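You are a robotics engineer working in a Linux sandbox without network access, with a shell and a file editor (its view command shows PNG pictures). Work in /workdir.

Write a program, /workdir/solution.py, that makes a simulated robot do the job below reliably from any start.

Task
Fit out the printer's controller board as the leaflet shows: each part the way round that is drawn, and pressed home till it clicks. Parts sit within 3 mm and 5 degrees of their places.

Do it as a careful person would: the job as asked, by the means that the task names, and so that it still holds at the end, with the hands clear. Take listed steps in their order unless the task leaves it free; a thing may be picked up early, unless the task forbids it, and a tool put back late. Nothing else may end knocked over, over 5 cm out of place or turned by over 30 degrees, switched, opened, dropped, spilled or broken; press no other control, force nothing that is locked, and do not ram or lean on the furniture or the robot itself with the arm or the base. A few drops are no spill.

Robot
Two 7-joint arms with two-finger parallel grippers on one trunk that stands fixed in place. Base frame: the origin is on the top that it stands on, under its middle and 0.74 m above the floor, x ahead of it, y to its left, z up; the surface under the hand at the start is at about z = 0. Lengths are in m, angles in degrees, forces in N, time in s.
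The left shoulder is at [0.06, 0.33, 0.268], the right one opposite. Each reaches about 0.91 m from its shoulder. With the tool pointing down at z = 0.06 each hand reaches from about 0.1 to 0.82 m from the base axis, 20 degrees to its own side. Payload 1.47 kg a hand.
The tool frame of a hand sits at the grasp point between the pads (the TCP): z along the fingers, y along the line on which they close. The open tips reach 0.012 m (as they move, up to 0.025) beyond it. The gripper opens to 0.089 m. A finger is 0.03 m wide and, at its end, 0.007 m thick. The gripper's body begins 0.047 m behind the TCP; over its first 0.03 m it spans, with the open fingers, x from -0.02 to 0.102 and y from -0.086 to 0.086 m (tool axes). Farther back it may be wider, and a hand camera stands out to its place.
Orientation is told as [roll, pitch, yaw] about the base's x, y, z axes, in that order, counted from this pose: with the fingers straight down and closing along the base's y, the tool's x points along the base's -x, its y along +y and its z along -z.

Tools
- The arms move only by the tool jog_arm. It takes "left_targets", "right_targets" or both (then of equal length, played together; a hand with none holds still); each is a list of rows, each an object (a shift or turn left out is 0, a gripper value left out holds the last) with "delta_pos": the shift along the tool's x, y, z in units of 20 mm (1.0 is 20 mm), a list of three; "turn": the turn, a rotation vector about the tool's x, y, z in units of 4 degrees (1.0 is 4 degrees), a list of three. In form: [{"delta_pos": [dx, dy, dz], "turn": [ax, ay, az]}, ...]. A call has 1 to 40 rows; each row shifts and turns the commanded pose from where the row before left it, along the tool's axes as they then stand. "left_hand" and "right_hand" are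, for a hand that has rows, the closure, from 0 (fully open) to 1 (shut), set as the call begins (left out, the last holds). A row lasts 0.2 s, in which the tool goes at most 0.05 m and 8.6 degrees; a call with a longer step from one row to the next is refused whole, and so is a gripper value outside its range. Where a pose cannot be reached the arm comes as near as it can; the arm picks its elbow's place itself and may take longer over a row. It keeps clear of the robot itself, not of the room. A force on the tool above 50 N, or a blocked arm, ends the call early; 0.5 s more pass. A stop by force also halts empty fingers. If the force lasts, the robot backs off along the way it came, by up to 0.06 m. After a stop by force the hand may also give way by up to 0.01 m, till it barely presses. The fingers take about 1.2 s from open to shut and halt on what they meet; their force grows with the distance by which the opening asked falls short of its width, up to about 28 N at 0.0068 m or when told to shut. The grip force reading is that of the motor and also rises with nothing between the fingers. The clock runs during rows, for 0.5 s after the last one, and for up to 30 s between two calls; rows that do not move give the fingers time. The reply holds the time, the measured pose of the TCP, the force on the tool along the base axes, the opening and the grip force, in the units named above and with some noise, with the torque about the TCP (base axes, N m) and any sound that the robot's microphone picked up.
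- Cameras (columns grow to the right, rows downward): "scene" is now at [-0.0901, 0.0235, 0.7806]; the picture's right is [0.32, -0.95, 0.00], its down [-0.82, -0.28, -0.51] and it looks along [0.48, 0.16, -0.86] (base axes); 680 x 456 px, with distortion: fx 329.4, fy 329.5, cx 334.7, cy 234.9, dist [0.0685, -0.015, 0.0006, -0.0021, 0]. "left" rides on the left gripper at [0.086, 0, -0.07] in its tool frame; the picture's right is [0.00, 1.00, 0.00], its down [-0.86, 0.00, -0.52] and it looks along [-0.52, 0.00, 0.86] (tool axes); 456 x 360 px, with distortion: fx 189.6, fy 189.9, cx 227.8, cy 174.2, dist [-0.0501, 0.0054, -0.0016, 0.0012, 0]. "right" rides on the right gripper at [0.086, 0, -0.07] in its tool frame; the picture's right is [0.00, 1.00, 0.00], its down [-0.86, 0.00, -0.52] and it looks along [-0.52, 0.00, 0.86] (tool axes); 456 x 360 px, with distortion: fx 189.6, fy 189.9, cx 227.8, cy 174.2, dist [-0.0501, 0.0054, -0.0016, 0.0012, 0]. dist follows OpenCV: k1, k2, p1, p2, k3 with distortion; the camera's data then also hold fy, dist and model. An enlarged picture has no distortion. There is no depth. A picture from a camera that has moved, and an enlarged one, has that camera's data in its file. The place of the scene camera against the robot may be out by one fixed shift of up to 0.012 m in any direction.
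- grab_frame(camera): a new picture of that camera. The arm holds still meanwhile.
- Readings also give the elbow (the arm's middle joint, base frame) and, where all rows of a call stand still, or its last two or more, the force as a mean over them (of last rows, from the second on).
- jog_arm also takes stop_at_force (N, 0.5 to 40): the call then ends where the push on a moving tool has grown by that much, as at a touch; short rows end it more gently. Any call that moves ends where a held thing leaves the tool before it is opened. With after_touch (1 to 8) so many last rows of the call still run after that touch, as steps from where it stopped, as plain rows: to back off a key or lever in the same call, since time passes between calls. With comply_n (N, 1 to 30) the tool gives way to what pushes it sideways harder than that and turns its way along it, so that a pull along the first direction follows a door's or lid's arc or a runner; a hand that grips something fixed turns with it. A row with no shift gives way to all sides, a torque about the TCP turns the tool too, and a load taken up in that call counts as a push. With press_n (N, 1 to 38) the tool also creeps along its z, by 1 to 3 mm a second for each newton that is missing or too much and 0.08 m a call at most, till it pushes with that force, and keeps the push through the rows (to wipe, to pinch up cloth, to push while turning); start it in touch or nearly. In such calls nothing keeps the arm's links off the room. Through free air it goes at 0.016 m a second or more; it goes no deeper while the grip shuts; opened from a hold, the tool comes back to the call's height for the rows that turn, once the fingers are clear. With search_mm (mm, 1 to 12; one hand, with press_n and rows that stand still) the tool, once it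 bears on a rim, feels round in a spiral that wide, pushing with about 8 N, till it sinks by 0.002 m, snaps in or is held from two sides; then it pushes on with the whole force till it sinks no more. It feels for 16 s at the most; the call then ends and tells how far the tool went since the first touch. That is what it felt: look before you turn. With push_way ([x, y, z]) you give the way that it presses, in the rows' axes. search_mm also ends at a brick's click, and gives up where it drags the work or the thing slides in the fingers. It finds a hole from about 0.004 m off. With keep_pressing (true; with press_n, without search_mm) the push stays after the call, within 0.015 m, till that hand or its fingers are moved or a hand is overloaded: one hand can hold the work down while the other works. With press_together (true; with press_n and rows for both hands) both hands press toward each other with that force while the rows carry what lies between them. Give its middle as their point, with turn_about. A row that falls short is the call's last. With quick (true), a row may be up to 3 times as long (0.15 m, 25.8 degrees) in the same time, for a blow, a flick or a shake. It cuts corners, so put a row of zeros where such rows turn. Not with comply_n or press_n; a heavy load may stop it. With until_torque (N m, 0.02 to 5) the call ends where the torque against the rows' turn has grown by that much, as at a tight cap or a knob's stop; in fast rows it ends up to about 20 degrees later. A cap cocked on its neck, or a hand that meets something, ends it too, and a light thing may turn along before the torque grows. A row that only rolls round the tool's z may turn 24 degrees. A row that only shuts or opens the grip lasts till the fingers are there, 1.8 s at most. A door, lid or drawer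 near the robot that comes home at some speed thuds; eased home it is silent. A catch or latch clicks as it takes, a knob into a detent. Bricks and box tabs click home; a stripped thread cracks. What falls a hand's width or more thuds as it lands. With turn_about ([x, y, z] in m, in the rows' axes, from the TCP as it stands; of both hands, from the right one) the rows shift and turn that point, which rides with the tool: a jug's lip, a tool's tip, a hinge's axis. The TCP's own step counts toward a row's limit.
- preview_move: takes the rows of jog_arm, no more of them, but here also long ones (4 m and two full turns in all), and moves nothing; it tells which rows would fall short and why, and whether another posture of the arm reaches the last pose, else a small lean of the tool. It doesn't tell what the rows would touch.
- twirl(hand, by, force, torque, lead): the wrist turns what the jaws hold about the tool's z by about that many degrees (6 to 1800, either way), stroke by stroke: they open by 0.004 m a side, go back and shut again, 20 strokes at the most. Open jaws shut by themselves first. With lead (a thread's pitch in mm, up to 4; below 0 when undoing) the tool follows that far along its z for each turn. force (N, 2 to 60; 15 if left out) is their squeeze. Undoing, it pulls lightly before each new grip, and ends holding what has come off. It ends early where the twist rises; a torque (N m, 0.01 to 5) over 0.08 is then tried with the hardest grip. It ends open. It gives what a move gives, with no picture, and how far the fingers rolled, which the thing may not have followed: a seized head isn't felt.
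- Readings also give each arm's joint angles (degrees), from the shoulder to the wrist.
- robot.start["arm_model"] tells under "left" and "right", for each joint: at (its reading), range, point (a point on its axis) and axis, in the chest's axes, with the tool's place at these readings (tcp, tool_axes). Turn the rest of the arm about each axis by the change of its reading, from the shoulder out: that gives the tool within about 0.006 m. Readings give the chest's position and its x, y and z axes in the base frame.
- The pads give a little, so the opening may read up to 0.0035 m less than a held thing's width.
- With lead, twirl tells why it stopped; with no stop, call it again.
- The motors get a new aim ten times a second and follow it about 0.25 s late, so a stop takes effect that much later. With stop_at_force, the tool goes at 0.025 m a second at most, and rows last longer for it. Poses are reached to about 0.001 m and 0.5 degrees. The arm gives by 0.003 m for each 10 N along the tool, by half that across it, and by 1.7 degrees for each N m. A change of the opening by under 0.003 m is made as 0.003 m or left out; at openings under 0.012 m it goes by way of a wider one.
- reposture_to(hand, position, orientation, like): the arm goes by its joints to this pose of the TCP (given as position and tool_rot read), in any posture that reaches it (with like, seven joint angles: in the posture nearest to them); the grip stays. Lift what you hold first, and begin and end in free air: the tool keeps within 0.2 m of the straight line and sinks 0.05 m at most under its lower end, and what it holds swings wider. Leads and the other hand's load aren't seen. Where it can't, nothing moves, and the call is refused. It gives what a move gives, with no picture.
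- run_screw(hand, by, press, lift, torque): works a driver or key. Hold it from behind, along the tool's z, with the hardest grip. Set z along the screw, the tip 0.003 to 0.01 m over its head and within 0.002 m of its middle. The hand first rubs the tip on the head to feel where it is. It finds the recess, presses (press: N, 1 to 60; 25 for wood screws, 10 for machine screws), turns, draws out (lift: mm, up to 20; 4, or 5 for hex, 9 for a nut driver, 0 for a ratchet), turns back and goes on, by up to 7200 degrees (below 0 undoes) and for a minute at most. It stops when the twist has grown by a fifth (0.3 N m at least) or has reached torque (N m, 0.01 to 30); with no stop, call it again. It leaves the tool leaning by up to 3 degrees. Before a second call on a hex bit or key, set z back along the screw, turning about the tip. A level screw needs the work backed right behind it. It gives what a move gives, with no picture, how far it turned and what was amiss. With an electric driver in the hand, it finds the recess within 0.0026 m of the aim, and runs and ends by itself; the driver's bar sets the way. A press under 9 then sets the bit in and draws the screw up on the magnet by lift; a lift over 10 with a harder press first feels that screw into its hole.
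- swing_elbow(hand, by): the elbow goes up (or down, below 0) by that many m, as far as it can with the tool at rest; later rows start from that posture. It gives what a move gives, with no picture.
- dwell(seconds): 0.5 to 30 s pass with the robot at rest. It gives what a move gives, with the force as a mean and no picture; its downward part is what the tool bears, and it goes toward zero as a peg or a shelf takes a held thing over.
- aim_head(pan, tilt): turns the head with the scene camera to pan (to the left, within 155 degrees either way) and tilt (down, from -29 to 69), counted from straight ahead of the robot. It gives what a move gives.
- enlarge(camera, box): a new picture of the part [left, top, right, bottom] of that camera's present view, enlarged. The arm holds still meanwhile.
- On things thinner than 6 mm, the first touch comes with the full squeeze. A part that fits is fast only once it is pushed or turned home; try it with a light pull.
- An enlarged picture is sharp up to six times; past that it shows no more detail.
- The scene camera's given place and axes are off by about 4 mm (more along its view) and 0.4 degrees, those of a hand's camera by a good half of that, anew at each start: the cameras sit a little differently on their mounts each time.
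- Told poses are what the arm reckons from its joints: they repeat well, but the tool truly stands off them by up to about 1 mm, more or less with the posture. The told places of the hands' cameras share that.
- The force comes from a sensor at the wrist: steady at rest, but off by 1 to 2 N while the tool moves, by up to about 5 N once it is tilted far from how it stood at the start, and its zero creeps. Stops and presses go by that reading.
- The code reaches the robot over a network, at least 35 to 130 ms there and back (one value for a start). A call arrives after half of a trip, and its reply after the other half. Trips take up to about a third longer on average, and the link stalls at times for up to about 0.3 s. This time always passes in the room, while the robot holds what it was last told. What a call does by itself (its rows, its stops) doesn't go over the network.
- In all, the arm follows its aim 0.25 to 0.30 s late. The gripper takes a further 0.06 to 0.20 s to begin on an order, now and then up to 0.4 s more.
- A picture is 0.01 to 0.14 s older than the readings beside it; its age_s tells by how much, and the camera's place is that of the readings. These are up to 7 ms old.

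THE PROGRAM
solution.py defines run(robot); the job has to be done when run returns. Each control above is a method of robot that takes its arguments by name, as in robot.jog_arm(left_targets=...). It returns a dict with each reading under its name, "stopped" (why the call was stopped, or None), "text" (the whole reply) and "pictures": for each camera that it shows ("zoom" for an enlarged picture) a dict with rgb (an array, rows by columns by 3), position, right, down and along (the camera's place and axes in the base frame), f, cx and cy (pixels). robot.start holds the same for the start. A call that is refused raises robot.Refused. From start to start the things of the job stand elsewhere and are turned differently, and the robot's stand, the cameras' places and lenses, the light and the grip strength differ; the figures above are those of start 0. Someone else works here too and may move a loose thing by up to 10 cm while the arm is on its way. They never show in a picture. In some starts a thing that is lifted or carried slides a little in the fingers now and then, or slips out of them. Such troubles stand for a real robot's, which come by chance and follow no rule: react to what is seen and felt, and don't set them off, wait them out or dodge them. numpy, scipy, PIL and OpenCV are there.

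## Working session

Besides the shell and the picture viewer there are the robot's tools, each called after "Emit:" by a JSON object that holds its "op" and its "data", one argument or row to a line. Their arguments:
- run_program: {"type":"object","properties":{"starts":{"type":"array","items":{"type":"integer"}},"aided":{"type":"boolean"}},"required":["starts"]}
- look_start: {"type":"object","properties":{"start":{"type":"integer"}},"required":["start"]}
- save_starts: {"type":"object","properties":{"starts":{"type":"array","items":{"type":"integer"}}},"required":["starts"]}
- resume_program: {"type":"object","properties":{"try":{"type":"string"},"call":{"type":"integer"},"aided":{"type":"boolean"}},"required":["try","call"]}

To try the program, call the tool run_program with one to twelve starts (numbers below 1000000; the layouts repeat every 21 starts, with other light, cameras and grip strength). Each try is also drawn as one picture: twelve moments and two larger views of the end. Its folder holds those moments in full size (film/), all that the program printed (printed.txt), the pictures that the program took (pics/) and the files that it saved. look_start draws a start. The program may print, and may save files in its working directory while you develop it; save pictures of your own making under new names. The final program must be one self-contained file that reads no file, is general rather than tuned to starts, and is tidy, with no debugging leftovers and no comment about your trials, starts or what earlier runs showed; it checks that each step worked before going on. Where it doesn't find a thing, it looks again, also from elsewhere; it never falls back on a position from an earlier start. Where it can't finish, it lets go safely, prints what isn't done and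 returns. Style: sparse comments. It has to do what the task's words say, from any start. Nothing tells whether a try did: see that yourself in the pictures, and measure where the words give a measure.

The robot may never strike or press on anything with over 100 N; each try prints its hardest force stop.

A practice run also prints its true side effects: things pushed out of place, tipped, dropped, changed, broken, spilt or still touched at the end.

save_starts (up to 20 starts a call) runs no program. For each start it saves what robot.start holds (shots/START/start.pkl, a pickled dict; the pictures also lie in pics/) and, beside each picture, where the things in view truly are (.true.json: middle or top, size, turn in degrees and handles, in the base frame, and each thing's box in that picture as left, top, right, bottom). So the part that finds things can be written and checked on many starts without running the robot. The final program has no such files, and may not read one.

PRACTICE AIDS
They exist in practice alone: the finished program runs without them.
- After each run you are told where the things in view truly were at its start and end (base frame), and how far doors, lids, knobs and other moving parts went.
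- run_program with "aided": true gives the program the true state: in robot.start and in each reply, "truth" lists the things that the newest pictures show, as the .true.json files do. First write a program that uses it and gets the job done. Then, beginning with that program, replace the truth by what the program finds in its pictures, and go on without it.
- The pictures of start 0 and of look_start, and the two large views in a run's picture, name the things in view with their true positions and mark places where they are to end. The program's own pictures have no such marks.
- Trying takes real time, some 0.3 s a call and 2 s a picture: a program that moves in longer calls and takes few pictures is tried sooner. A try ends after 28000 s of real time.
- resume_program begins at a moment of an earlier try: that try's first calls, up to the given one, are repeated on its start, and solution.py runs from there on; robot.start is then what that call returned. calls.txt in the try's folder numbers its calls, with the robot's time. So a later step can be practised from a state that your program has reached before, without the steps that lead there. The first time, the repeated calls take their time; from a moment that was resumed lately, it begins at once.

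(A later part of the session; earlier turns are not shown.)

```bash
cd /workdir && cat src/a_head.py src/b_kin.py src/c_shapes.py src/d_things.py
```

```text
"""Fits out the printer's controller board as its leaflet shows."""
import collections
import functools
import itertools

import cv2
import numpy as np
from scipy.spatial.transform import Rotation

MM = 0.001
X, Y, Z = np.eye(3)


# ---------------------------------------------------------------- geometry

def rot(axis, deg):
    """Rotation (or a stack of them) about the x, y or z axis, given as 0, 1 or 2."""
    a = np.radians(deg)
    c, s = np.cos(a), np.sin(a)
    i, j = (axis + 1) % 3, (axis + 2) % 3
    R = np.zeros(np.shape(a) + (3, 3))
    R[..., axis, axis] = 1
    R[..., i, i], R[..., j, j], R[..., i, j], R[..., j, i] = c, c, -s, s
    return R


def pose(R=np.eye(3), p=(0, 0, 0)):
    T = np.zeros(np.broadcast_shapes(np.shape(R)[:-2], np.shape(p)[:-1]) + (4, 4))
    T[..., :3, :3], T[..., :3, 3], T[..., 3, 3] = R, p, 1
    return T


def inv(T):
    Rt = np.swapaxes(T[..., :3, :3], -1, -2)
    return pose(Rt, -(Rt @ T[..., :3, 3:])[..., 0])


def apply(T, pts):
    return np.asarray(pts) @ np.swapaxes(T[..., :3, :3], -1, -2) + (T[..., None, :3, 3] if T.ndim > 2 else T[:3, 3])


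def shifted(T, d):
    return pose(T[..., :3, :3], T[..., :3, 3] + d)


def flat(x, y, yaw, z=0.0):
    return pose(rot(2, yaw), np.stack(np.broadcast_arrays(x, y, z), -1))


def norm(v):
    return np.sqrt(np.einsum('...i,...i', v, v))


def unit(v):
    return v / (norm(v)[..., None] + 1e-12)


def angle(Ta, Tb):
    c = ((Ta[..., :3, :3] * Tb[..., :3, :3]).sum((-1, -2)) - 1) / 2
    return np.degrees(np.arccos(np.clip(c, -1, 1)))


def gap(Ta, Tb):
    return norm(Ta[..., :3, 3] - Tb[..., :3, 3])


def heading(T):
    return np.degrees(np.arctan2(T[1, 0], T[0, 0]))


def wrap(deg):
    return (deg + 180) % 360 - 180


def between(Ta, Tb, f):
    turn = Rotation.from_matrix(Ta[:3, :3].T @ Tb[:3, :3]).as_rotvec()
    f = np.asarray(f, float)[:, None]
    return pose(Ta[:3, :3] @ Rotation.from_rotvec(f * turn).as_matrix(), Ta[:3, 3] + f * (Tb[:3, 3] - Ta[:3, 3]))


def grid(*axes):
    return np.stack(np.meshgrid(*axes, indexing='ij'), -1).reshape(-1, len(axes))


def corners(lo, hi):
    return grid(*np.transpose([lo, hi]))


# ---------------------------------------------------------------- arm kinematics

HANDS = ('left', 'right')
SHOULDER = {'left': np.array([0.06, 0.33, 0.268]), 'right': np.array([0.06, -0.33, 0.268])}
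SIGN = {'left': np.array([-1, 1, -1, 1, -1, 1, -1]), 'right': np.ones(7)}
LOW = np.array([-175, -116, -175, -3, -175, -95, -175.0])
HIGH = np.array([175, 118, 175, 181, 175, 178, 175.0])
UPPER, FORE, WRIST = np.array([[0.0525, 0, 0.293], [-0.0775, 0, 0.3425], [-0.076, 0, 0.097]])
TOOL, OPEN = 0.1498, 0.0887
DOWN = np.diag([-1.0, 1.0, -1.0])


def frames(hand, q):
    """Axes and origins of the seven links and of the tool, for one or many postures."""
    q = np.asarray(q, float) * SIGN[hand]
    R, p = np.eye(3), np.broadcast_to(SHOULDER[hand], q.shape[:-1] + (3,))
    out = []
    for i, step in enumerate((None, None, None, UPPER, FORE, None, WRIST)):
        if step is not None:
            p = p + R @ step
        R = R @ rot(1 if i % 2 else 2, q[..., i])
        out.append(pose(R, p))
    return out + [pose(R @ rot(2, 180), p + R[..., 2] * TOOL)]


def forward(hand, q):
    return frames(hand, q)[-1]


def jacobian(hand, F):
    """The tool's shift and turn for each joint's turn, given the frames."""
    axes = np.stack([f[..., :3, 1 if i % 2 else 2] * SIGN[hand][i] for i, f in enumerate(F[:7])], -1)
    levers = F[7][..., :3, 3:] - np.stack([f[..., :3, 3] for f in F[:7]], -1)
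    return np.concatenate([np.cross(axes, levers, axis=-2), axes], -2)


def postures(hand, T, rolls=np.arange(-168, 169, 4.0), margin=6):
    """All joint solutions for the tool pose T, one family for each angle of the last joint."""
    q7 = np.repeat(rolls, 2) * SIGN[hand][6]
    R6 = T[:3, :3] @ rot(2, 180 - q7)
    d = T[:3, 3] - T[:3, 2] * TOOL - R6 @ WRIST - SHOULDER[hand]
    a, b = norm(UPPER), norm(FORE)
    bend = (norm(d) ** 2 - a * a - b * b) / (2 * a * b)
    q4 = np.degrees(np.arccos(np.clip(bend, -1, 1)) + np.arctan2(UPPER[0], UPPER[2]) - np.arctan2(FORE[0], FORE[2]))
    E = rot(1, q4)
    v, d = unit(UPPER + E @ FORE), unit(d)
    dl = np.einsum('nji,nj->ni', R6, d)
    c = (v * E[:, :, 2]).sum(1) / np.hypot(dl[:, 0], dl[:, 2] + 1e-12)
    q6 = np.degrees(np.arctan2(-dl[:, 0], dl[:, 2]) + np.tile([1, -1], len(rolls)) * np.arccos(np.clip(c, -1, 1)))
    R5 = R6 @ rot(1, -q6)
    n, m = unit(np.cross(d, R5[:, :, 2])), unit(np.cross(v, E[:, :, 2]))
    R3 = np.stack([d, n, np.cross(d, n)], 2) @ np.stack([v, m, np.cross(v, m)], 1)
    spin = np.swapaxes(R3 @ E, 1, 2) @ R5
    q1, q3, q5 = np.degrees([np.arctan2(R3[:, 1, 2], R3[:, 0, 2]), np.arctan2(R3[:, 2, 1], -R3[:, 2, 0]),
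                             np.arctan2(spin[:, 1, 0], spin[:, 0, 0])])
    q2 = np.degrees(np.arccos(np.clip(R3[:, 2, 2], -1, 1)))
    q = np.stack([q1, q2, q3, q4, q5, q6, q7], 1)[(np.abs(bend) < 0.99) & (np.abs(c) < 1)]
    q = np.concatenate([q, q * [1, -1, 1, 1, 1, 1, 1] + [180, 0, 180, 0, 0, 0, 0]]) * SIGN[hand]
    q = (q - (LOW + HIGH) / 2 + 180) % 360 - 180 + (LOW + HIGH) / 2
    return q[((q > LOW + margin) & (q < HIGH - margin)).all(1)]


def follow(hand, q, path):
    """The postures along tool poses, by the least joint motion from q; None if it can't follow."""
    out = []
    for T in path:
        for _ in range(8):
            F = frames(hand, q)
            err = np.r_[T[:3, 3] - F[7][:3, 3], Rotation.from_matrix(T[:3, :3] @ F[7][:3, :3].T).as_rotvec()]
            if norm(err) < 3e-4:
                break
            J = jacobian(hand, F)
            q = q + np.degrees(J.T @ np.linalg.solve(J @ J.T + 1e-5 * np.eye(6), err))
        else:
            return None
        if (q < LOW + 2).any() or (q > HIGH - 2).any():
            return None
        out.append(q)
    return np.array(out)


# ---------------------------------------------------------------- shapes (given in mm)

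HUES = {'blue': (210, 28), 'green': (138, 28), 'orange': (23, 13), 'yellow': (50, 14), 'red': (2, 14),
        'purple': (265, 28), 'gold': (42, 16)}
COLOURS = list(HUES) + ['black', 'white', 'metal', 'lacquer']


def span(v):
    return v if isinstance(v, tuple) else (-v / 2, v / 2)


def box(colour, x, y, z, at=(0, 0), bevel=0.0):
    """A box; each extent is a centred size or (low, high). One without thickness is a marking."""
    lo, hi = np.sort([span(x), span(y), span(z)]).T + np.array([*at, 0.0])
    return colour, lo * MM, hi * MM, np.broadcast_to(bevel, 3) * MM


def disc(colour, width, z, at=(0, 0)):
    return box(colour, width, width, z, at)[:3] + (None,)


def spaced(lo, hi, step):
    n = max(1, int(round((hi - lo) / step)))
    return lo + (np.arange(n) + 0.5) * (hi - lo) / n


def box_samples(lo, hi, bevel, step):
    """Edge points (place, direction, the two normals, bevel, smooth) and surface points (place, normal, area)."""
    E, edges, faces = np.eye(3), [], []
    thin = np.flatnonzero(hi == lo)
    for a, b, c in ((0, 1, 2), (1, 2, 0), (2, 0, 1)):
        for s, t in itertools.product((-1, 1), repeat=2):
            n, m = s * E[b], t * E[c]
            if len(thin):
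                facing = E[thin[0]] * np.sign(lo[thin[0]])
                if facing @ (n + m) <= 0:
                    continue
            base, corner = (lo + hi) / 2 + (n + m) * ((hi - lo) / 2 - bevel[a]), max(bevel[b], bevel[c])
            if hi[a] - lo[a] > step / 2:
                for u in spaced(lo[a] + corner, hi[a] - corner, step):
                    edges.append([*np.where(E[a], u, base), *E[a], *(facing if len(thin) else n),
                                  *(facing if len(thin) else m), bevel[a], 0])
        us, vs = (spaced(lo[i], hi[i], max(1.5 * step, (hi - lo)[i] / 14)) for i in (b, c))
        area = (hi - lo)[b] * (hi - lo)[c] / len(us) / len(vs)
        for s, w in ((-1, lo[a]), (1, hi[a])):
            if area and not (len(thin) and s * w < 0):
                faces += [[*(w * E[a] + u * E[b] + v * E[c]), *(s * E[a]), area] for u in us for v in vs]
    return edges, faces


def disc_samples(lo, hi, step):
    r, mid, edges, faces = (hi - lo)[0] / 2, (lo + hi) / 2 * (1, 1, 0), [], []
    n = max(10, int(2 * np.pi * r / step))
    tall = hi[2] > lo[2]
    heights = spaced(lo[2], hi[2], 1.5 * step)
    for R in rot(2, np.arange(n) * 360 / n):
        out, rim = R[:, 0], mid + r * R[:, 0]
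        edges.append([*(rim + hi[2] * Z), *R[:, 1], *(out if tall else Z), *Z, 0, 0])
        if tall:
            edges.append([*(rim + lo[2] * Z), *R[:, 1], *out, *-Z, 0, 0])
            edges += [[*(mid + h * Z), *Z, *(rot(2, 180 / n) @ out), *(rot(2, -180 / n) @ out), r, 1] for h in heights]
            faces += [[*(rim + h * Z), *out, 2 * np.pi * r * (hi - lo)[2] / n / len(heights)] for h in heights]
    spots = grid(*[spaced(-r, r, min(1.5 * step, r))] * 2, [0])
    spots = spots[norm(spots) < r]
    for s, h in ((1, hi[2]), (-1, lo[2]))[:1 + tall]:
        faces += [[*(mid + p + h * Z), *(s * Z), np.pi * r * r / len(spots)] for p in spots]
    return edges, faces


class Shape:
    """A thing as boxes and discs, with points along its edges and over its surface."""

    def __init__(self, step, *solids):
        self.step = step * MM
        edges, faces, bounds = [], [], []
        for i, (colour, lo, hi, bevel) in enumerate(solids):
            e, f = disc_samples(lo, hi, self.step) if bevel is None else box_samples(lo, hi, bevel, self.step)
            edges += [row + [i] for row in e]
            faces += [row + [COLOURS.index(colour), i] for row in f]
            trim = (hi - lo) * (0.07, 0.07, 0) if bevel is None else 0.3 * np.maximum(np.roll(bevel, 1), np.roll(bevel, 2))
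            bounds.append((lo + trim, hi - trim + 1e-9))
        self.edges, self.faces, self.bounds = np.array(edges), np.array(faces), np.array(bounds)
        self.lo, self.hi = np.min([s[1] for s in solids], 0), np.max([s[2] for s in solids], 0)
        self.middle, self.radius = (self.lo + self.hi) / 2, norm(self.hi - self.lo) / 2
        self.rough = Shape(self.radius / 14 / MM, *solids) if self.radius > 20 * self.step else self

    def hides(self, pts, eye, own=None):
        """Which points (own axes) lie behind one of the solids, seen from the eye."""
        near, far = np.float32(0), np.float32(1)
        for p, ray, (lo, hi) in zip(np.float32(pts.T)[..., None], np.float32(eye - pts + 1e-12).T[..., None], np.float32(self.bounds.T)):
            a, b = (lo - p) / ray, (hi - p) / ray
            near, far = np.maximum(near, np.minimum(a, b)), np.minimum(far, np.maximum(a, b))
        hit = near <= far
        if own is not None:
            hit[np.arange(len(pts)), own.astype(int)] = False
        return hit.any(1)

    def outline(self, eye):
        """The edge points that the eye sees, and their directions."""
        e = self.edges
        view = unit(eye - e[:, :3])
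        a, b = (e[:, 6:9] * view).sum(1), (e[:, 9:12] * view).sum(1)
        keep = np.where(e[:, 13] > 0, a * b < 0, np.maximum(a, b) > 0.05)
        e, view, rim = e[keep], view[keep], (a * b < 0)[keep]
        out, side = unit(e[:, 6:9] + e[:, 9:12]), unit(np.cross(e[:, 3:6], view))
        pts = e[:, :3] + e[:, 12:13] * np.where(rim[:, None], side * np.sign((side * out).sum(1))[:, None], out)
        keep = ~self.hides(pts + 3e-5 * out, eye, e[:, 14])
        return pts[keep], e[keep, 3:6]

    def surface(self, eye):
        """The surface points that the eye sees, their apparent areas and colours."""
        f = self.faces
        facing = (f[:, 3:6] * unit(eye - f[:, :3])).sum(1)
        f, facing = f[facing > 0.05], facing[facing > 0.05]
        keep = ~self.hides(f[:, :3] + 1e-5 * f[:, 3:6], eye, f[:, 8])
        return f[keep, :3], (f[:, 6] * facing)[keep], f[keep, 7].astype(int)


# ---------------------------------------------------------------- the things of the job

def headers(gauge):
    pins = [box('gold', 0.9, 0.9, (0, 6.3), (x, (i - 3.5) * 2.54)) for x in (-gauge, gauge) for i in range(8)]
    return pins + [box('black', 2.5, 20.3, (6.3, 8.6), (x, 0)) for x in (-gauge, gauge)]


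def terminal(colour, poles):
    width = 5.08 * poles
    levers = [box('metal', 3, 2.6, (21.4, 22.2), (x, y)) for x in spaced(-width / 2, width / 2, 5.08) for y in (-4.4, 4.4)]
    return [box(colour, width - 1.3, 8, (0, 7.5), bevel=(0.6, 0.6, 0)), box(colour, width + 0.9, 14, (7.5, 21.4), bevel=0.6), *levers]


def socket(colour, at, size, top, mouth, slots=(0,)):
    return [box(colour, *size, (PCB, top), at)] + [box('black', *mouth, (top + 0.02,) * 2, (at[0] + x, at[1])) for x in slots]


def board():
    solids = [box('metal', 210, 122.5, (0, 30.9)), box('metal', 221, 133, (30.9, 33.4), bevel=(0, 0, 6)),
              box('lacquer', 212.4, 126.2, (PCB - 1.6, PCB)), box('black', 15.6, 15.6, (PCB, 43.7), (-4, -5))]
    for x in range(-56, 57, 28):
        solids += socket('black', (x, 35), (19.4, 24.3), 50.5, (2.7, 20.5), (-6.35, 6.35))
        solids.append(disc('metal', 6.3, (PCB, 48), (x, 55)))
    solids += socket('black', (62, -5), (21.9, 24.3), 50.5, (2.7, 20.5), (-7.6, 7.6))
    solids += socket('metal', (-66, -5), (29.7, 7.9), 54.3, (25.6, 3.5))
    solids += socket('orange', (-76, -43), (35.2, 13.8), 51.1, (29.8, 8.9))
    for x in (-36, -5):
        solids += socket('green', (x, -43), (19.65, 13.8), 51.1, (15.1, 8.9))
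    for x in (24, 50):
        solids += socket('black', (x, -43), (8.1, 20.9), 50.5, (2.7, 16.4))
    solids += socket('black', (82, -43), (16.8, 17.7), 50.5, (2.7, 13.9), (-5, 5))
    return solids + [disc('black', 5.7, (PCB, 86.5), (x, 35)) for x in (-88, 88)]


def bridge():
    solids = [box('orange', 198, 46, (0, 7.5), bevel=(0, 0, 7))]
    for side in (-1, 1):
        solids += [box('black', 39.7, 39.7, (7.5, 17.7), (42 * side, 0), (0, 0, 2.6)),
                   disc('yellow', 14, (17.75, 17.75), (42 * side, 0)), disc('black', 6.6, (7.52, 7.52), (88 * side, 0))]
    return solids


def leaflet():
    drawings = [(-137, 215, 75, 38), (2, 213, 75, 36), (138, 213, 75, 36), (-140, 124, 75, 36), (-14, 126, 105, 46),
                (140, 120, 70, 32), (-135, 34, 62, 28), (0, 42, 85, 36), (135, 30, 115, 42)]
    cells = [box('white', 135, 87.5, (2.05, 2.05), (x, y)) for x, y in ((-135.5, 49.5), (135.5, 49.5), (0, 137), (-135.5, 224.5), (135.5, 224.5))]
    return [box('white', 426, (0, 300), (0, 2)), box('orange', 112, 22, (2.1, 2.1), (135, 63)), *cells,
            *[box('green', w, h, (2.1, 2.1), (x, y)) for x, y, w, h in drawings]]


def holder():
    return [box('white', 144, 44, (0, 9.6)), *[box('black', 1.3, 15, (9.62, 9.62), (x, 0)) for x in (-55, -5.5)]]


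def resting(shape, up, lean=0.0, lift=0.0):
    """The pose in which that axis of the shape points up and its middle is over the origin."""
    R = {'z': np.eye(3), '-z': rot(0, 180), 'x': rot(1, -90 + lean), '-x': rot(1, 90 - lean),
         'y': rot(0, 90 - lean), '-y': rot(0, -90 + lean)}[up]
    low = min((corners(lo, hi) @ R[2]).min() for lo, hi in shape.bounds)
    return pose(R, -R @ shape.middle * (1, 1, 0) + (lift * MM - low) * Z)


class Kind:
    """A kind of thing. turns: in how many turns about its z it looks alike; ups: the axes that may point up as it lies,
    with a semicolon before the unusual ones. For the parts, in mm: seats: their places on the board, home and rim: the
    height of their foot when home and when it first touches, beside: a shift from the seat at which the foot lands on
    the rim, tops: how far up the part the finger tips may stay to fit it, waist: how far up a second hand may hold it.
    """

    def __init__(self, name, shape, colour, turns, ups, lean=0.0, seats=(), home=0.0, rim=0.0, beside=(0, 0), tops=(), waist=0.0):
        self.name, self.shape, self.colour, self.turns = name, shape, colour, turns
        self.usual, self.rests = ([resting(shape, up, lean * ('x' in up)) for up in some.split()]
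                                  for some in (ups.split(';')[0], ups.replace(';', '')))
        self.seats = [pose(p=np.array([x, y, home]) * MM) for x, y in seats]
        self.count, self.large = max(1, len(seats)), shape.radius > 0.05
        self.travel, self.beside = (rim - home) * MM, np.array([*beside, 0]) * MM
        self.tops, self.waist = np.array(tops) * MM, waist * MM
        self.alike = flat(0, 0, np.arange(turns) * 360 / turns)

    def rest_like(self, T):
        """The resting pose whose tilt is nearest to that of T."""
        return min((rest @ alike for rest in self.rests for alike in self.alike), key=lambda rest: norm(rest[2, :3] - T[2, :3]))


PCB = 41.4
DRIVER = Kind('driver', Shape(1.3, *headers(6.35), box('purple', 15.2, 20.4, (8.6, 10.2)),
                              box('blue', 13.9, (-3.1, 9.9), (10.2, 23)), disc('metal', 4.3, (10.2, 11.9), (0, -7))),
              'blue', 1, 'x -x; z y -y -z', -3, [(x, 35) for x in range(-56, 57, 28)], 44.3, 50.5, (2.8, 0), [13.8], 10.8)
RADIO = Kind('radio', Shape(1.3, *headers(7.6), box('red', 17.9, (-16.1, 11.9), (8.6, 10.2)), box('metal', 14.6, (-4.6, 10.3), (10.2, 15.2))),
             'red', 1, 'z; x -x -z -y', 0, [(62, -5)], 44.3, 50.5, (2.8, 0), [8, 11], 9)
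CARD = Kind('card', Shape(1.5, box('black', 24, 2.1, (0, 32)), box('white', 19, (-1.07, -1.07), (10, 22)),
                          box('orange', 19, (-1.07, -1.07), (22, 29))),
            'black', 1, 'y -y', 0, [(-66, -5)], 42, 54.3, (0, -2.9), [19], 15)
NARROW = Kind('narrow terminal', Shape(1.3, *terminal('green', 3)), 'green', 2, 'y; z x -z', 0, [(-36, -43), (-5, -43)],
              43.1, 51.1, (0, -4.5), [14.5], 12)
WIDE = Kind('wide terminal', Shape(1.5, *terminal('orange', 6)), 'orange', 2, 'y; z x -z', 0, [(-76, -43)],
            43.1, 51.1, (0, -4.5), [14.5], 12)
FUSE = Kind('fuse', Shape(1.1, box('blue', 4, 18.5, (6.4, 16.3)), box('blue', 5.3, 19.1, (16.3, 18.6)),
                          *[box('metal', 0.8, 5.2, (0, 6.4), (0, y)) for y in (-4.6, 4.6)]),
            'blue', 2, 'x; y -z', 4, [(24, -43), (50, -43)], 44.1, 50.5, (-2.7, 0), [14.3, 15.1], 12.1)
RELAY = Kind('relay', Shape(1.5, box('yellow', 15.3, 23, (6.8, 31), bevel=1), *[box('metal', 0.8, 12, (0, 6.8), (x, 0)) for x in (-5, 5)]),
             'yellow', 2, 'x; z y -z', 0, [(82, -43)], 43.7, 50.5, (2.5, 0), [19], 15.5)
PILLAR = Kind('pillar', Shape(1.2, disc('metal', 15, (0, 36)), disc('white', 15, (36.02, 36.02)), disc('black', 6.5, (36.05, 36.05))),
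              'white', 12, 'z; x', 0, [(-88, 35), (88, 35)], 41.7, 88, (0, 5.4), [23], 19)
BRIDGE = Kind('fan bridge', Shape(3.0, *bridge()), 'orange', 2, 'z', 0, [(0, 35)], 77.7, 88, (0, 7), [2.2])
BOARD = Kind('board', Shape(2.5, *board()), 'green', 1, 'z')
HOLDER = Kind('holder', Shape(3.0, *holder(), box('black', 24, 2.1, (9.6, 36), (46.5, 0))), 'white', 1, 'z')
BARE_HOLDER = Shape(3.0, *holder())
LEAFLET = Kind('leaflet', Shape(16.0, *leaflet()), 'white', 1, 'z')
LEAFLET.usual = LEAFLET.rests = [pose(rot(0, 60), (0, -0.075, 0.002))]
STEPS = [DRIVER, RADIO, CARD, NARROW, WIDE, RELAY, FUSE, PILLAR, BRIDGE]
CARD_SLOT = pose(p=(0.0465, 0, 0.004))


class Thing:
    """One thing at the pose T. It moves with its base, if it has one. A vague one has only been seen from afar."""

    def __init__(self, kind, T, base=None, vague=False):
        self.kind, self.shape = kind, BARE_HOLDER if kind is HOLDER else kind.shape
        self.base, self.vague, self.misses = base, vague, 0
        self.T = T

    @property
    def T(self):
        return self.base.T @ self.own if self.base else self.own

    @T.setter
    def T(self, T):
        self.own = inv(self.base.T) @ T if self.base else T

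    def rebase(self, base):
        self.base, self.T = base, self.T

    @property
    def middle(self):
        return apply(self.T, self.shape.middle)


def tip_reach(width):
    """How far the finger tips stand beyond the TCP at this opening."""
    return np.sqrt(0.0549 ** 2 - ((width - 0.0176) / 2) ** 2) - 0.0296


@functools.lru_cache(64)
def fingers(width):
    tip, half, solids = tip_reach(width) / MM, width / MM / 2, []
    for s in (-1, 1):
        solids += [box('black', 29.1, (s * half, s * (half + 1.83)), (tip - 37.6, tip - 0.6), bevel=(0, 2.8, 0)),
                   box('black', 32.1, (s * (half + 1.83), s * (half + 6.83)), (tip - 38.6, tip), bevel=(0, 3.3, 0)),
                   box('black', 17.4, (s * (half + 6.83), s * (half + 13.5)), (tip - 38.6, tip - 9.4), bevel=(0, 4, 0))]
    return Shape(1.2, *solids)
```

```bash
cd /workdir && cat src/e_vision.py src/f_space.py
```

```text
# ---------------------------------------------------------------- vision

def ramp(v, lo, hi):
    return np.clip((v - lo) / (hi - lo), 0, 1)


def tints_of(rgb):
    """How much each pixel speaks for each colour, from -1 to 1."""
    rgb = rgb.astype(np.float32)
    top, low = (functools.reduce(pick, cv2.split(rgb)) for pick in (np.maximum, np.minimum))
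    plain = rgb[(top - low < 0.2 * top) & (top > 60)]
    grey = np.median(plain, 0) if len(plain) > 0.15 * top.size else np.full(3, 130, np.float32)
    rgb = rgb * (grey.mean() / grey)
    hue, sat, top = cv2.split(cv2.cvtColor(rgb, cv2.COLOR_RGB2HSV))
    vivid, light = ramp(sat * top / (top + 25), 0.08, 0.28), top / grey.mean()
    glare = ramp(light, 1.05, 1.15) * ramp(top, 190, 240) * (1 - vivid)
    out = [2 * vivid * ramp(180 - np.abs(np.abs(hue - h) - 180), 1.5 * w, 0.7 * w) - 1 + 0.9 * glare for h, w in HUES.values()]
    out.append(2 * ramp(light, 0.75, 0.45) * ramp(sat * top, 45, 22) - 1)
    bright = min(1.25, 250 / grey.mean())
    out.append((1 - vivid) * (ramp(light, 1.02, max(bright, 1.1)) + 0.9) - 0.9 - 0.8 * ramp(light, 0.6, 0.35))
    out.append(0.6 * ramp(np.abs(np.log(light + 1e-3)), 0.12, 0.4) * (1 - vivid) - 0.8 * vivid)
    out.append(1.3 * ramp(sat, 0.04, 0.14) * ramp(np.abs(hue - 125), 60, 40) - 0.3 + 0.3 * glare)
    return np.array(out, np.float32)


class Picture:
    """A pinhole picture, with the things that may block the view in it."""

    def __init__(self, rgb, f, centre, T, blockers, balls):
        self.rgb, self.f, self.centre, self.T = rgb, f, np.array(centre, float), T
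        self.blockers, self.balls = blockers, balls
        self.eye, self.size, self.cues = T[:3, 3], np.array(rgb.shape[1::-1]), None

    def of(self, *things):
        """The picture as a view of these things, which then do not count as blocking it."""
        others = {key: blocker for key, blocker in self.blockers.items() if key not in things}
        return Picture(self.rgb, self.f, self.centre, self.T, others, self.balls)

    def project(self, pts):
        c = (pts - self.eye) @ self.T[:3, :3]
        return c[..., :2] / np.maximum(c[..., 2:], 1e-3) * self.f + self.centre

    def ground(self, uv, z=0.0):
        ray = np.concatenate([(uv - self.centre) / self.f, np.ones_like(uv[..., :1])], -1) @ self.T[:3, :3].T
        return self.eye + ray * (z - self.eye[2]) / np.minimum(ray[..., 2:], -1e-3)

    def pixel(self, point):
        """The size of a pixel at that point."""
        return max((point - self.eye) @ self.T[:3, 2], 0.02) / self.f

    def framed(self, pts, border=1):
        uv = self.project(pts)
        return ((uv > border) & (uv < self.size - 1 - border)).all(-1)

    def shows(self, pts, border=1):
        keep = self.framed(pts, border)
        if len(self.balls):
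            to, way = self.balls[:, :3] - self.eye, unit(pts - self.eye)
            along = np.clip(way @ to.T, 0, norm(pts - self.eye)[:, None])
            keep &= ((to ** 2).sum(1) - 2 * along * (way @ to.T) + along ** 2 > self.balls[:, 3] ** 2).all(1)
        for shape, T in self.blockers.values():
            local = apply(inv(T), np.vstack([pts[keep], self.eye]))
            keep[keep] = ~shape.hides(local[:-1], local[-1])
        return keep

    def window(self, point, reach, pixel):
        """The surroundings of a point, at no finer a scale than the given pixel size."""
        half = 1.25 * reach / self.pixel(point) + 4
        lo = np.clip(self.project(point) - half, 0, self.size - 8).astype(int)
        hi = np.clip(self.project(point) + half, lo + 8, self.size).astype(int)
        k = min(1.0, self.pixel(point) / pixel)
        k = max(k, 6 / (hi - lo).min())
        rgb = cv2.resize(self.rgb[lo[1]:hi[1], lo[0]:hi[0]], None, fx=k, fy=k, interpolation=cv2.INTER_AREA)
        ray = unit(point - self.eye)

        def off_line(p):
            return norm(p - self.eye - ray * np.clip((p - self.eye) @ ray, 0, norm(point - self.eye))[..., None])

        near = {key: (shape, T) for key, (shape, T) in self.blockers.items()
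                if off_line(apply(T, shape.middle)) < shape.radius + reach}
        balls = self.balls[off_line(self.balls[:, :3]) < self.balls[:, 3] + reach]
        return Picture(rgb, self.f * k, (self.centre - lo + 0.5) * k - 0.5, self.T, near, balls)

    def evidence(self):
        """The colour maps, then maps of the edges that run in each of eight directions."""
        if self.cues is None:
            soft = cv2.GaussianBlur(self.rgb.astype(np.float32), (0, 0), 0.6)
            gx, gy = cv2.Sobel(soft, -1, 1, 0) / 8, cv2.Sobel(soft, -1, 0, 1) / 8
            level = 0.035 * cv2.blur(soft.max(2), (5, 5)) + 2.5
            edges = []
            for a in np.arange(8) * np.pi / 8:
                across, along = norm(gx * np.cos(a) + gy * np.sin(a)), norm(gy * np.cos(a) - gx * np.sin(a))
                g = np.maximum(across - along, 0) / level
                edges.append(g * g / (1 + g * g))
            edges = [e - 0.7 * cv2.blur(e, (9, 9)) - 0.08 for e in edges]
            self.cues = np.pad(np.concatenate([tints_of(self.rgb), np.array(edges, np.float32)]), ((0, 0), (1, 1), (1, 1)))
        return self.cues

    def blank(self, level):
        """Wipes the evidence wherever the view of the plane at that height is blocked."""
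        cells = np.maximum(self.size // 3, 1)
        uv = (grid(np.arange(cells[1]), np.arange(cells[0]))[:, ::-1] + 0.5) * self.size / cells - 0.5
        clear = np.float32(self.shows(self.ground(uv, level), -1)).reshape(cells[::-1])
        self.evidence()[:, 1:-1, 1:-1] *= cv2.resize(clear, self.rgb.shape[1::-1])

    def outline(self, shape, T):
        """The visible edge points of a shape, where they fall in the picture, and the normals there."""
        pts, way = shape.outline(apply(inv(T), self.eye))
        pts, way = apply(T, pts), way @ T[:3, :3].T
        uv = self.project(pts)
        run = (self.project(pts + way * 1e-4) - uv) / 1e-4 * self.pixel(apply(T, shape.middle))
        return pts, uv, unit(run)[:, ::-1] * (1, -1), np.minimum(norm(run), 1)


def samples(pic, shape, T):
    """Points of the shape that face the camera, the map of evidence that each is read from, and their weights."""
    pts, _, normal, length = pic.outline(shape, T)
    spots, area, colour = shape.surface(apply(inv(T), pic.eye))
    way = np.round(np.arctan2(normal[:, 1], normal[:, 0]) / np.pi * 8).astype(int) % 8 + len(COLOURS)
    weight = np.r_[length * shape.step / shape.radius / 6, area / shape.radius ** 2 / 1.5]
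    return np.vstack([pts, apply(T, spots)]), np.r_[way, colour], weight


def read(pic, pts, layer, shifts=np.zeros((1, 3))):
    R = pic.T[:3, :3].astype(np.float32)
    c = (np.float32(pts - pic.eye) @ R).T[:, None] + (np.float32(shifts) @ R).T[:, :, None]
    u, v = (np.clip(c[i] / np.maximum(c[2], 1e-3) * pic.f + (pic.centre[i] + 1.5), 0, pic.size[i] + 1).astype(np.int32)
            for i in (0, 1))
    cues = pic.evidence()
    return cues.take((np.int32(layer) * cues.shape[1] + v) * cues.shape[2] + u)


def rate(pic, shape, T):
    """How well the picture bears out the shape at T, and how much of it is in view."""
    pts, layer, weight = samples(pic, shape, T)
    clear = pic.shows(pts)
    return read(pic, pts[clear], layer[clear])[0] @ weight[clear], weight[clear].sum() / (weight.sum() + 1e-9)


def slide(pic, shape, T, shifts):
    """The best rating of the shape among the shifts, and the pose; a few points sift out the hopeless ones first."""
    pts, layer, weight = samples(pic, shape, T)
    for count, keep in ((40, len(shifts) // 5), (160, 30)):
        if len(shifts) > 150:
            few = np.searchsorted(np.cumsum(weight), spaced(0, weight.sum(), weight.sum() / count))
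            shifts = shifts[np.argpartition(-read(pic, pts[few], layer[few], shifts).sum(1), keep)[:keep]]
    marks = read(pic, pts, layer, shifts) @ weight
    return marks.max(), shifted(T, shifts[marks.argmax()])


def fit(views, T, spread, slack, prior=None):
    """Pulls a shape's edges onto those in the pictures, from up to slack away; views are (picture, shape).

    spread is a 6 x n basis of the likely errors of the prior pose: shifts and turns about the shape's middle.
    Returns the pose and the share of the visible edges that were found in the last view.
    """
    prior = T if prior is None else prior
    pivot, found = views[0][1].middle, 0.0
    for shrink in (1, 1, 0.7, 0.5, 0.35, 0.25, 0.25):
        mid = apply(T, pivot)
        rows, misses, weights = [], [], []
        for pic, shape in views:
            pts, uv, normal, length = pic.outline(shape, T)
            keep, found = pic.shows(pts) & (length > 0.3), 0.0
            if keep.sum() < 8:
                continue
            pts, uv, normal = pts[keep], uv[keep], normal[keep]
            depth = (pts - pic.eye) @ pic.T[:3, 2]
            width = max(slack * shrink / pic.pixel(mid), 1.0)
            miss, trust = nearest_edges(pic, uv, normal, width)
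            pull = np.c_[normal, -((uv - pic.centre) * normal).sum(1) / pic.f] @ pic.T[:3, :3].T
            rows.append(np.c_[pull, np.cross(pts - mid, pull)] @ spread)
            misses.append(miss * depth / pic.f)
            noise = np.hypot(0.25 * MM, 0.8 * pic.pixel(mid)) * max(1, len(pts) / 40) ** 0.5
            weights.append(trust / (1 + (miss / width * 1.5) ** 2) ** 2 / noise ** 2)
            found = np.mean((trust > 0.3) & (np.abs(miss) < max(1.0, 0.3 * MM / pic.pixel(mid))))
        if not rows:
            break
        J, miss, w = np.vstack(rows), np.concatenate(misses), np.concatenate(weights)
        off = np.r_[mid - apply(prior, pivot), Rotation.from_matrix(T[:3, :3] @ prior[:3, :3].T).as_rotvec()]
        step = spread @ np.linalg.solve((J.T * w) @ J + np.eye(J.shape[1]), (J.T * w) @ miss - np.linalg.pinv(spread) @ off)
        R = Rotation.from_rotvec(step[3:]).as_matrix()
        T = pose(R, mid + step[:3] - R @ mid) @ T
    return T, found


def nearest_edges(pic, uv, normal, width):
    """For each point, how far along its normal the likeliest edge lies (pixels), and how clear that is."""
    t = np.arange(-np.ceil(2 * width) - 2, np.ceil(2 * width) + 2.1, 0.5)
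    strip = 0
    for aside in (-1, 0, 1):
        at = np.float32((uv + aside * normal[:, ::-1] * (1, -1))[:, None] + t[:, None] * normal[:, None])
        strip = strip + cv2.remap(pic.rgb, at, None, cv2.INTER_LINEAR, borderMode=cv2.BORDER_REPLICATE) / np.float32(3)
    g = norm(strip[:, 3:] - strip[:, :-3]) / (0.06 * (strip[:, 3:] + strip[:, :-3]).max(2) + 6)
    t = (t[3:] + t[:-3])[1:-1] / 2
    before, peak, after = g[:, :-2], g[:, 1:-1], g[:, 2:]
    clear = peak ** 2 / (1 + peak ** 2) * (peak >= before) * (peak > after)
    pick = np.arange(len(uv)), np.argmax(clear * peak ** 0.3 * np.exp(-0.5 * (t / width) ** 2), 1)
    fine = 0.25 * (after - before)[pick] / np.maximum((2 * peak - before - after)[pick], 1e-6)
    return t[pick[1]] + np.clip(fine, -0.25, 0.25), clear[pick]


def doubt(shift, turn, R=np.eye(3)):
    """A basis for fit: likely shifts (mm) along and turns (degrees) about the axes R."""
    S = np.kron(np.eye(2), R) * np.r_[np.multiply(shift, MM), np.radians(turn)]
    return S[:, norm(S.T) > 0]


def shortlist(pic, shape, guesses, shifts, keep):
    """The best few distinct poses among the guesses and their shifts."""
    mid = apply(guesses[0], shape.middle)
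    view = pic.window(mid, shape.radius + norm(shifts).max(), 0.75 * shape.step)
    view.blank(mid[2])
    best = []
    for _, T in sorted((slide(view, shape, T, shifts) for T in guesses), key=lambda t: -t[0]):
        if len(best) < keep and all(angle(T, S) > 15 or gap(T, S) > shape.radius / 2 for S in best):
            best.append(T)
    return best


def refine(pic, shape, T, spread):
    """The pose fitted to the picture: (rating, pose, share seen)."""
    view = pic.window(apply(T, shape.middle), shape.radius + 3 * shape.step, 0.3 * shape.step)
    T = fit([(view, shape)], T, spread, shape.step)[0]
    mark, seen = rate(view, shape, T)
    return mark, T, seen


def spun(T, shape, yaws):
    """The pose turned about the upright through the shape's middle."""
    mid = apply(T, shape.middle)
    return pose(rot(2, np.array(yaws, float)), mid) @ shifted(T, -mid)


def stitch(pics):
    """One picture from tiles that were taken from one place."""
    f = min(p.f for p in pics)
    lo = np.min([-p.centre * f / p.f for p in pics], 0)
    hi = np.max([(p.size - 1 - p.centre) * f / p.f for p in pics], 0)
    rgb = np.zeros((*(hi - lo).astype(int)[::-1], 3), np.uint8)
    rgb[:] = np.median(pics[len(pics) // 2].rgb, (0, 1))
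    for p in pics:
        k = f / p.f
        cv2.warpAffine(p.rgb, np.c_[k * np.eye(2), -k * p.centre - lo], rgb.shape[1::-1], rgb, borderMode=cv2.BORDER_TRANSPARENT)
    return Picture(rgb, f, -lo, pics[0].T, pics[0].blockers, pics[0].balls)


def disc_of_shifts(radius, step):
    n = max(0, np.ceil(radius / step))
    shifts = grid(*[np.arange(-n, n + 1) * step] * 2, [0])
    return shifts[norm(shifts) < max(radius, 0) + 0.7 * step]


def turned(kind, at, rests, step):
    """All the ways in which a thing may lie at a place, told apart to about that step."""
    turn = 360 / kind.turns if all(rest[2, 2] > 0.9 for rest in rests) else 360
    yaws = np.linspace(0, turn, int(turn / np.degrees(1.8 * step / kind.shape.radius)) + 1, endpoint=False)
    return np.concatenate([flat(at[0], at[1], yaws, at[2]) @ rest for rest in rests])


def locate(pic, kind, at, radius, rests, keep=4):
    """Searches the table around a place for a thing of this kind: (rating, pose, share seen)."""
    shape = kind.shape
    step = max(0.9 * shape.rough.step, 1.2 * pic.pixel(at))
    starts = shortlist(pic, shape.rough, turned(kind, at, rests, step), disc_of_shifts(radius, step), keep)
    if shape.rough is not shape:
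        near = disc_of_shifts(1.2 * step, 0.9 * shape.step)
        starts = [shortlist(pic, shape, spun(T, shape, (-5, -2.5, 0, 2.5, 5)), near, 1)[0] for T in starts]
    spread = doubt((5, 5, 0.5 + pic.pixel(at) / MM), (0.5, 0.5, 10))
    return max((refine(pic, shape, T, spread) for T in starts), key=lambda t: t[0])


def sweep(pic, kind, at, radius):
    """Searches a wide stretch of the table for one of the large things: (rating, pose, share seen)."""
    rough = kind.shape.rough
    shifts = grid(*[spaced(-0.17, 0.17, rough.step)] * 2, [0])
    tiles = [p for p in disc_of_shifts(radius - 0.15, 0.33) + at if pic.framed(p, -0.2 / pic.pixel(p))]
    found = [T for p in tiles for T in shortlist(pic, rough, turned(kind, p, kind.usual, rough.step), shifts, 2)]
    found.sort(key=lambda T: -refine(pic, rough, T, doubt((5, 5, 2), (0, 0, 10)))[0])
    return max((locate(pic, kind, apply(T, rough.middle) * (1, 1, 0), 0.06, kind.usual, 2) for T in found[:3]),
               key=lambda t: t[0], default=(0, None, 0))


def hints(pic, kind, at, radius):
    """Places on the table, near the given one, where the picture has the colour of this part; the best first."""
    size = np.prod(np.sort(kind.shape.hi - kind.shape.lo)[1:]) ** 0.5
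    cell = size / 12
    side = np.arange(-radius - size, radius + size, cell)
    cells = (grid(side, side, [0.036 if kind.colour == 'white' else 0.008]) + at).reshape(len(side), len(side), 3)
    small = pic.window(at, 2 * (radius + size), cell)
    plan = cv2.remap(small.rgb, np.float32(small.project(cells)), None, cv2.INTER_LINEAR, borderMode=cv2.BORDER_REPLICATE)
    tints = ramp(tints_of(plan), -0.1, 1) if kind.colour != 'white' else tints_of(plan) / 2 + 0.5
    if kind.colour == 'white':
        light = np.log(plan.max(2) + np.float32(10))
        speck = cv2.morphologyEx(light, cv2.MORPH_CLOSE, cv2.getStructuringElement(cv2.MORPH_ELLIPSE, (7, 7))) - light
        strength = cv2.GaussianBlur(speck, (0, 0), 1) - 2 * cv2.blur(speck, (25, 25))
    else:
        tint = tints[COLOURS.index(kind.colour)]
        strength = cv2.GaussianBlur(tint, (0, 0), 3) - cv2.GaussianBlur(tint, (0, 0), 12)
    strength *= ramp(cv2.blur(1 - tints[:len(HUES) + 1].max(0), (37, 37)), 0.25, 0.6)
    top = (strength == cv2.dilate(strength, np.ones((9, 9)))) & (strength > 0.03)
    places = cells[top][np.argsort(-strength[top])]
    places = places[pic.shows(places) & (norm((places - at)[:, :2]) < radius + cell)]
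    return places * (1, 1, 0) + at[2] * Z


# ---------------------------------------------------------------- clearance

# Balls (x, y, z, radius) that cover each link of the left arm, in the link's axes; the right arm is its mirror image.
LINKS = {1: [(0, 0, 0, 58), (0, -60, 0, 62), (0, -50, 65, 60), (0, -15, 135, 58)],
         2: [(0, 0, 195, 52), (25, 0, 250, 54), (52, 0, 293, 52)],
         3: [(0, 45, 0, 50), (0, 88, 0, 50), (-35, 90, 50, 50), (-70, 72, 100, 52), (-77, 20, 122, 54)],
         4: [(0, 0, -160, 46), (0, 25, -105, 50), (0, 52, -50, 44), (0, 50, 0, 46)],
         5: [(0, 0, 0, 46), (-40, 0, 0, 48), (-76, 0, 0, 48), (-76, 0, 50, 46)]}
BODY = [(0, 0, -150, 48), *[(2, y, z, 36) for y in (-22, 22) for z in (-118, -90)],
        *[(4, y, -66, 28) for y in (-28, 0, 28)], *[(-44, -5, z, 22) for z in (-90, -112)],
        (94, 0, -81, 27), (66, 0, -102, 15), (45, 0, -122, 15)]
COLUMN = [(0, 0, z, r) for z, r in ((-255, 66), (-215, 60), (-170, 58), (-120, 58), (-65, 60))]
MAST = [(0, 0, 22, 60), *[(x, 0, 88, 40) for x in (44, 10, -25, -60, -95)], *[(10 - z / 6, 0, z, 45) for z in range(150, 800, 55)]]
PARK = np.array([20, -12, 0, 40, 0, 150, 0.0])


def hand_balls(width):
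    """Balls that cover the hand: the small ones are its fingers."""
    tip, half = tip_reach(width) / MM, width / MM / 2
    side = [(x, half + 3.4, tip - z, 3.6) for x in np.linspace(-12.4, 12.4, 6) for z in (3.5, 8.5)]
    side += [(x, half + 3.4, tip - z, 3.8) for x in (-12.4, 12.4) for z in (14, 20, 26, 32)]
    side += [(x, half + y, tip - 1.2, 1.2) for x in (-14.3, 14.3) for y in (1.2, 5.6)]
    side += [(x, half + 7.5, tip - z, 7) for x in (-4, 4) for z in (15.5, 24, 32)]
    side += [(x, y, z, 12) for x in (-6, 6) for y, z in ((half + 11, tip - 44), (half + 27, tip - 53), (half + 41, tip - 64))]
    side = np.array(side)
    return np.vstack([BODY, side, side * (1, -1, 1, 1)]) * MM


def place(T, balls):
    at = apply(T, balls[:, :3])
    return np.concatenate([at, np.broadcast_to(balls[:, 3:], at.shape[:-1] + (1,))], -1)


def arm_balls(hand, q):
    F, mirror = frames(hand, q), np.array([1, -SIGN[hand][0], 1, 1]) * MM
    return np.concatenate([place(F[i], balls * mirror) for i, balls in LINKS.items()], -2)


def column_balls(hand):
    return place(pose(p=SHOULDER[hand]), np.array(COLUMN) * MM)


def load_balls(shape):
    half = (shape.hi - shape.lo) / 2
    if shape.radius < 0.05:
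        return np.array([[*shape.middle, shape.radius]])
    spots = grid(spaced(-half[0], half[0], 0.02), spaced(-half[1], half[1], 0.02), [0]) + shape.middle
    return np.c_[spots, np.full(len(spots), 0.016)]


def boxes_of(thing):
    """The boxes (pose, low corner, high corner) that an arm must stay out of."""
    shape, T = thing.shape, thing.T
    if thing.kind is LEAFLET:
        return [(T, (-0.22, 0, -0.3), (0.22, 0.305, 0.006)), (T @ inv(LEAFLET.usual[0]), (-0.26, 0.16, 0), (0.26, 0.6, 0.32))]
    if thing.kind.large:
        return [(T, lo, hi) for lo, hi in shape.bounds if (hi - lo).min() > MM]
    return [(T, shape.lo, shape.hi)]


def apart(a, b):
    """The least gap between two sets of balls."""
    d = norm(a[..., :, None, :3] - b[..., None, :, :3]) - a[..., :, None, 3] - b[..., None, :, 3]
    return d.min((-1, -2))


class Space:
    """What one arm has to keep clear of: the table, the things, the robot, and all beyond the known work area."""

    def __init__(self, hand, things, balls, area, barred=()):
        self.hand, self.column, self.barred = hand, column_balls(hand), barred
        self.balls = np.vstack([np.array(MAST) * MM, balls])
        boxes = [b for thing in things for b in boxes_of(thing)] or [(np.eye(4), -Z, -Z)]
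        self.boxes = inv(np.array([T @ pose(p=np.add(lo, hi) / 2) for T, lo, hi in boxes]))
        self.half = np.array([np.subtract(hi, lo) / 2 for _, lo, hi in boxes])
        self.sides = rot(2, np.arange(0, 360, 15.0))[:, :, 0]
        self.hull = (np.array(area) @ self.sides.T).max(0)

    def inside(self, p):
        return (self.hull - p @ self.sides.T).min(-1)

    def room(self, balls, table=True):
        """How much room the balls have, up to about 0.1 m."""
        p, r = balls[..., :3], balls[..., 3]
        spots = p.reshape(-1, 3)
        mid, reach = (spots.min(0) + spots.max(0)) / 2, norm(np.ptp(spots, axis=0)) / 2 + r.max() + 0.1
        d = np.minimum(self.inside(p) + 0.24, p[..., 2] if table else 1.0)
        near = norm(np.maximum(np.abs(self.boxes[:, :3, :3] @ mid + self.boxes[:, :3, 3]) - self.half, 0)) < reach
        if near.any():
            local = (p @ self.boxes[near, :3, :3].reshape(-1, 3).T).reshape(*r.shape, -1, 3) + self.boxes[near, :3, 3]
            d = np.minimum(d, norm(np.maximum(np.abs(local) - self.half[near], 0)).min(-1))
        near = self.balls[norm(self.balls[:, :3] - mid) - self.balls[:, 3] < reach]
        return np.minimum((d - r).min(-1), apart(balls, near) if len(near) else 1.0)

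    def hand_room(self, T, width, table=True):
        balls = hand_balls(width)
        balls[:, 3] += np.where(balls[:, 3] > 0.01, 4 * MM, 0)
        balls = place(T, balls)
        return np.minimum(self.room(balls, table), apart(balls, self.column) - 5 * MM)

    def arm_room(self, q, extra):
        """The room of the links, and of the hand (extra: its balls) against its own arm."""
        links, hand = arm_balls(self.hand, q), place(forward(self.hand, q), extra)
        own = np.minimum(apart(links[..., 12:, :], self.column), apart(links[..., 14:, :], links[..., :4, :]))
        return np.min([self.room(links) - 0.015, own - 0.01, apart(hand, links[..., :13, :]) - 0.01], 0)

    def stance(self, path, near, width):
        """The easiest clear postures along tool poses, leaning to those near a given one; None if there are none."""
        qs = postures(self.hand, path[0], margin=9)
        for q in self.barred:
            qs = qs[np.abs(qs - q).max(1) > 30]
        if not len(qs):
            return None
        qs = qs[np.argsort(strain(self.hand, qs) + norm(qs - near) / 250)]
        body = hand_balls(width)[:len(BODY)]
        for some in np.array_split(qs, len(qs) // 24 + 1):
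            for q in some[self.arm_room(some, body) > 0.004][::4]:
                along = follow(self.hand, q, path)
                if along is not None and self.arm_room(along, body).min() > 0:
                    return along
        return None

    def route(self, start, goal, balls, rng, low=False):
        """Postures to pass, in straight joint moves, on a clear way from one to the other; None if none is found.

        A low way keeps the tool near the table and over the work area.
        """
        tools = forward(self.hand, np.array([start, goal]))[:, :3, 3]
        ceiling, border = tools[:, 2].max() + 0.15, min(self.inside(tools).min(), 0) - 0.07

        def room(q):
            T = forward(self.hand, q)
            hand, tool = place(T, balls), T[..., :3, 3]
            high = (hand[..., 2] - hand[..., 3]).min(-1) - 0.05
            if low:
                high = np.min([high, ceiling - tool[..., 2], self.inside(tool) - border], 0)
            return np.min([self.arm_room(q, balls) + 0.02, self.room(hand), apart(hand, self.column), high], 0)

        def free(a, b):
            f = np.linspace(0, 1, int(np.abs(b - a).max() / 3) + 2)[:, None]
            qs = a + f * (b - a)
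            need = np.minimum(0.03, np.min([ends[i] + np.abs(qs - q).max(1) / 3000 for i, q in enumerate((start, goal))], 0))
            return all((room(qs[i::4]) > need[i::4]).all() for i in range(min(4, len(qs))))

        ends = np.minimum(room(np.array([start, goal])), 0.03) - 0.004
        if free(start, goal):
            return [goal]
        mix = rng.random((600 if low else 300, 2)) ** (1, 5 if low else 1.5)
        vias = start + mix[:, :1] * (goal - start)
        vias[:, [1, 3, 5]] += mix[:, 1:] * (PARK - vias)[:, [1, 3, 5]]
        vias = np.clip(vias + rng.normal(0, 40, vias.shape) * rng.random((len(vias), 1)), LOW + 12, HIGH - 12)
        vias = vias[np.argsort(norm(vias - start) + norm(vias - goal))]
        vias = vias[room(vias) > 0.04]
        for via in vias[:50]:
            if free(start, via) and free(via, goal):
                return [via, goal]
        trees = [[start]], [[goal]]
        for i in range((150 if low else 500) if len(vias) else 0):
            aim = vias[rng.integers(len(vias))] + rng.normal(0, 25, 7)
            path = min(trees[i % 2], key=lambda path: norm(path[-1] - aim))
            via = np.clip(path[-1] + unit(aim - path[-1]) * rng.uniform(8, 50), LOW + 10, HIGH - 10)
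            if free(path[-1], via):
                trees[i % 2].append(path + [via])
                rest = min(trees[1 - i % 2], key=lambda path: norm(path[-1] - via))
                if free(via, rest[-1]):
                    stops, way = (path + [via] + rest[::-1])[::1 - 2 * (i % 2)], []
                    while len(stops) > 1:
                        stops = stops[next((j for j in range(len(stops) - 1, 1, -1) if free(stops[0], stops[j])), 1):]
                        way.append(stops[0])
                    return way
        return None


def strain(hand, q):
    """How awkward postures are: near the joints' stops, with a low or swung elbow, a wrist bent back, or nearly singular."""
    F = frames(hand, q)
    ease = np.linalg.svd(jacobian(hand, F) / np.repeat([0.3, 1], 3)[:, None], compute_uv=False)[..., -1]
    stops = (((2 * q - LOW - HIGH) / (HIGH - LOW)) ** 8).sum(-1)
    wrist = ramp(q[..., 5], 25, -5) + ramp(np.abs(q[..., 4]), 90, 140) + ramp(q[..., 3], 45, 30)
    return 2 * stops + 0.15 / (ease + 0.02) + 6 * (0.57 - F[3][..., 2, 3]) + (q[..., 2] / 100) ** 2 + 1.5 * wrist
```

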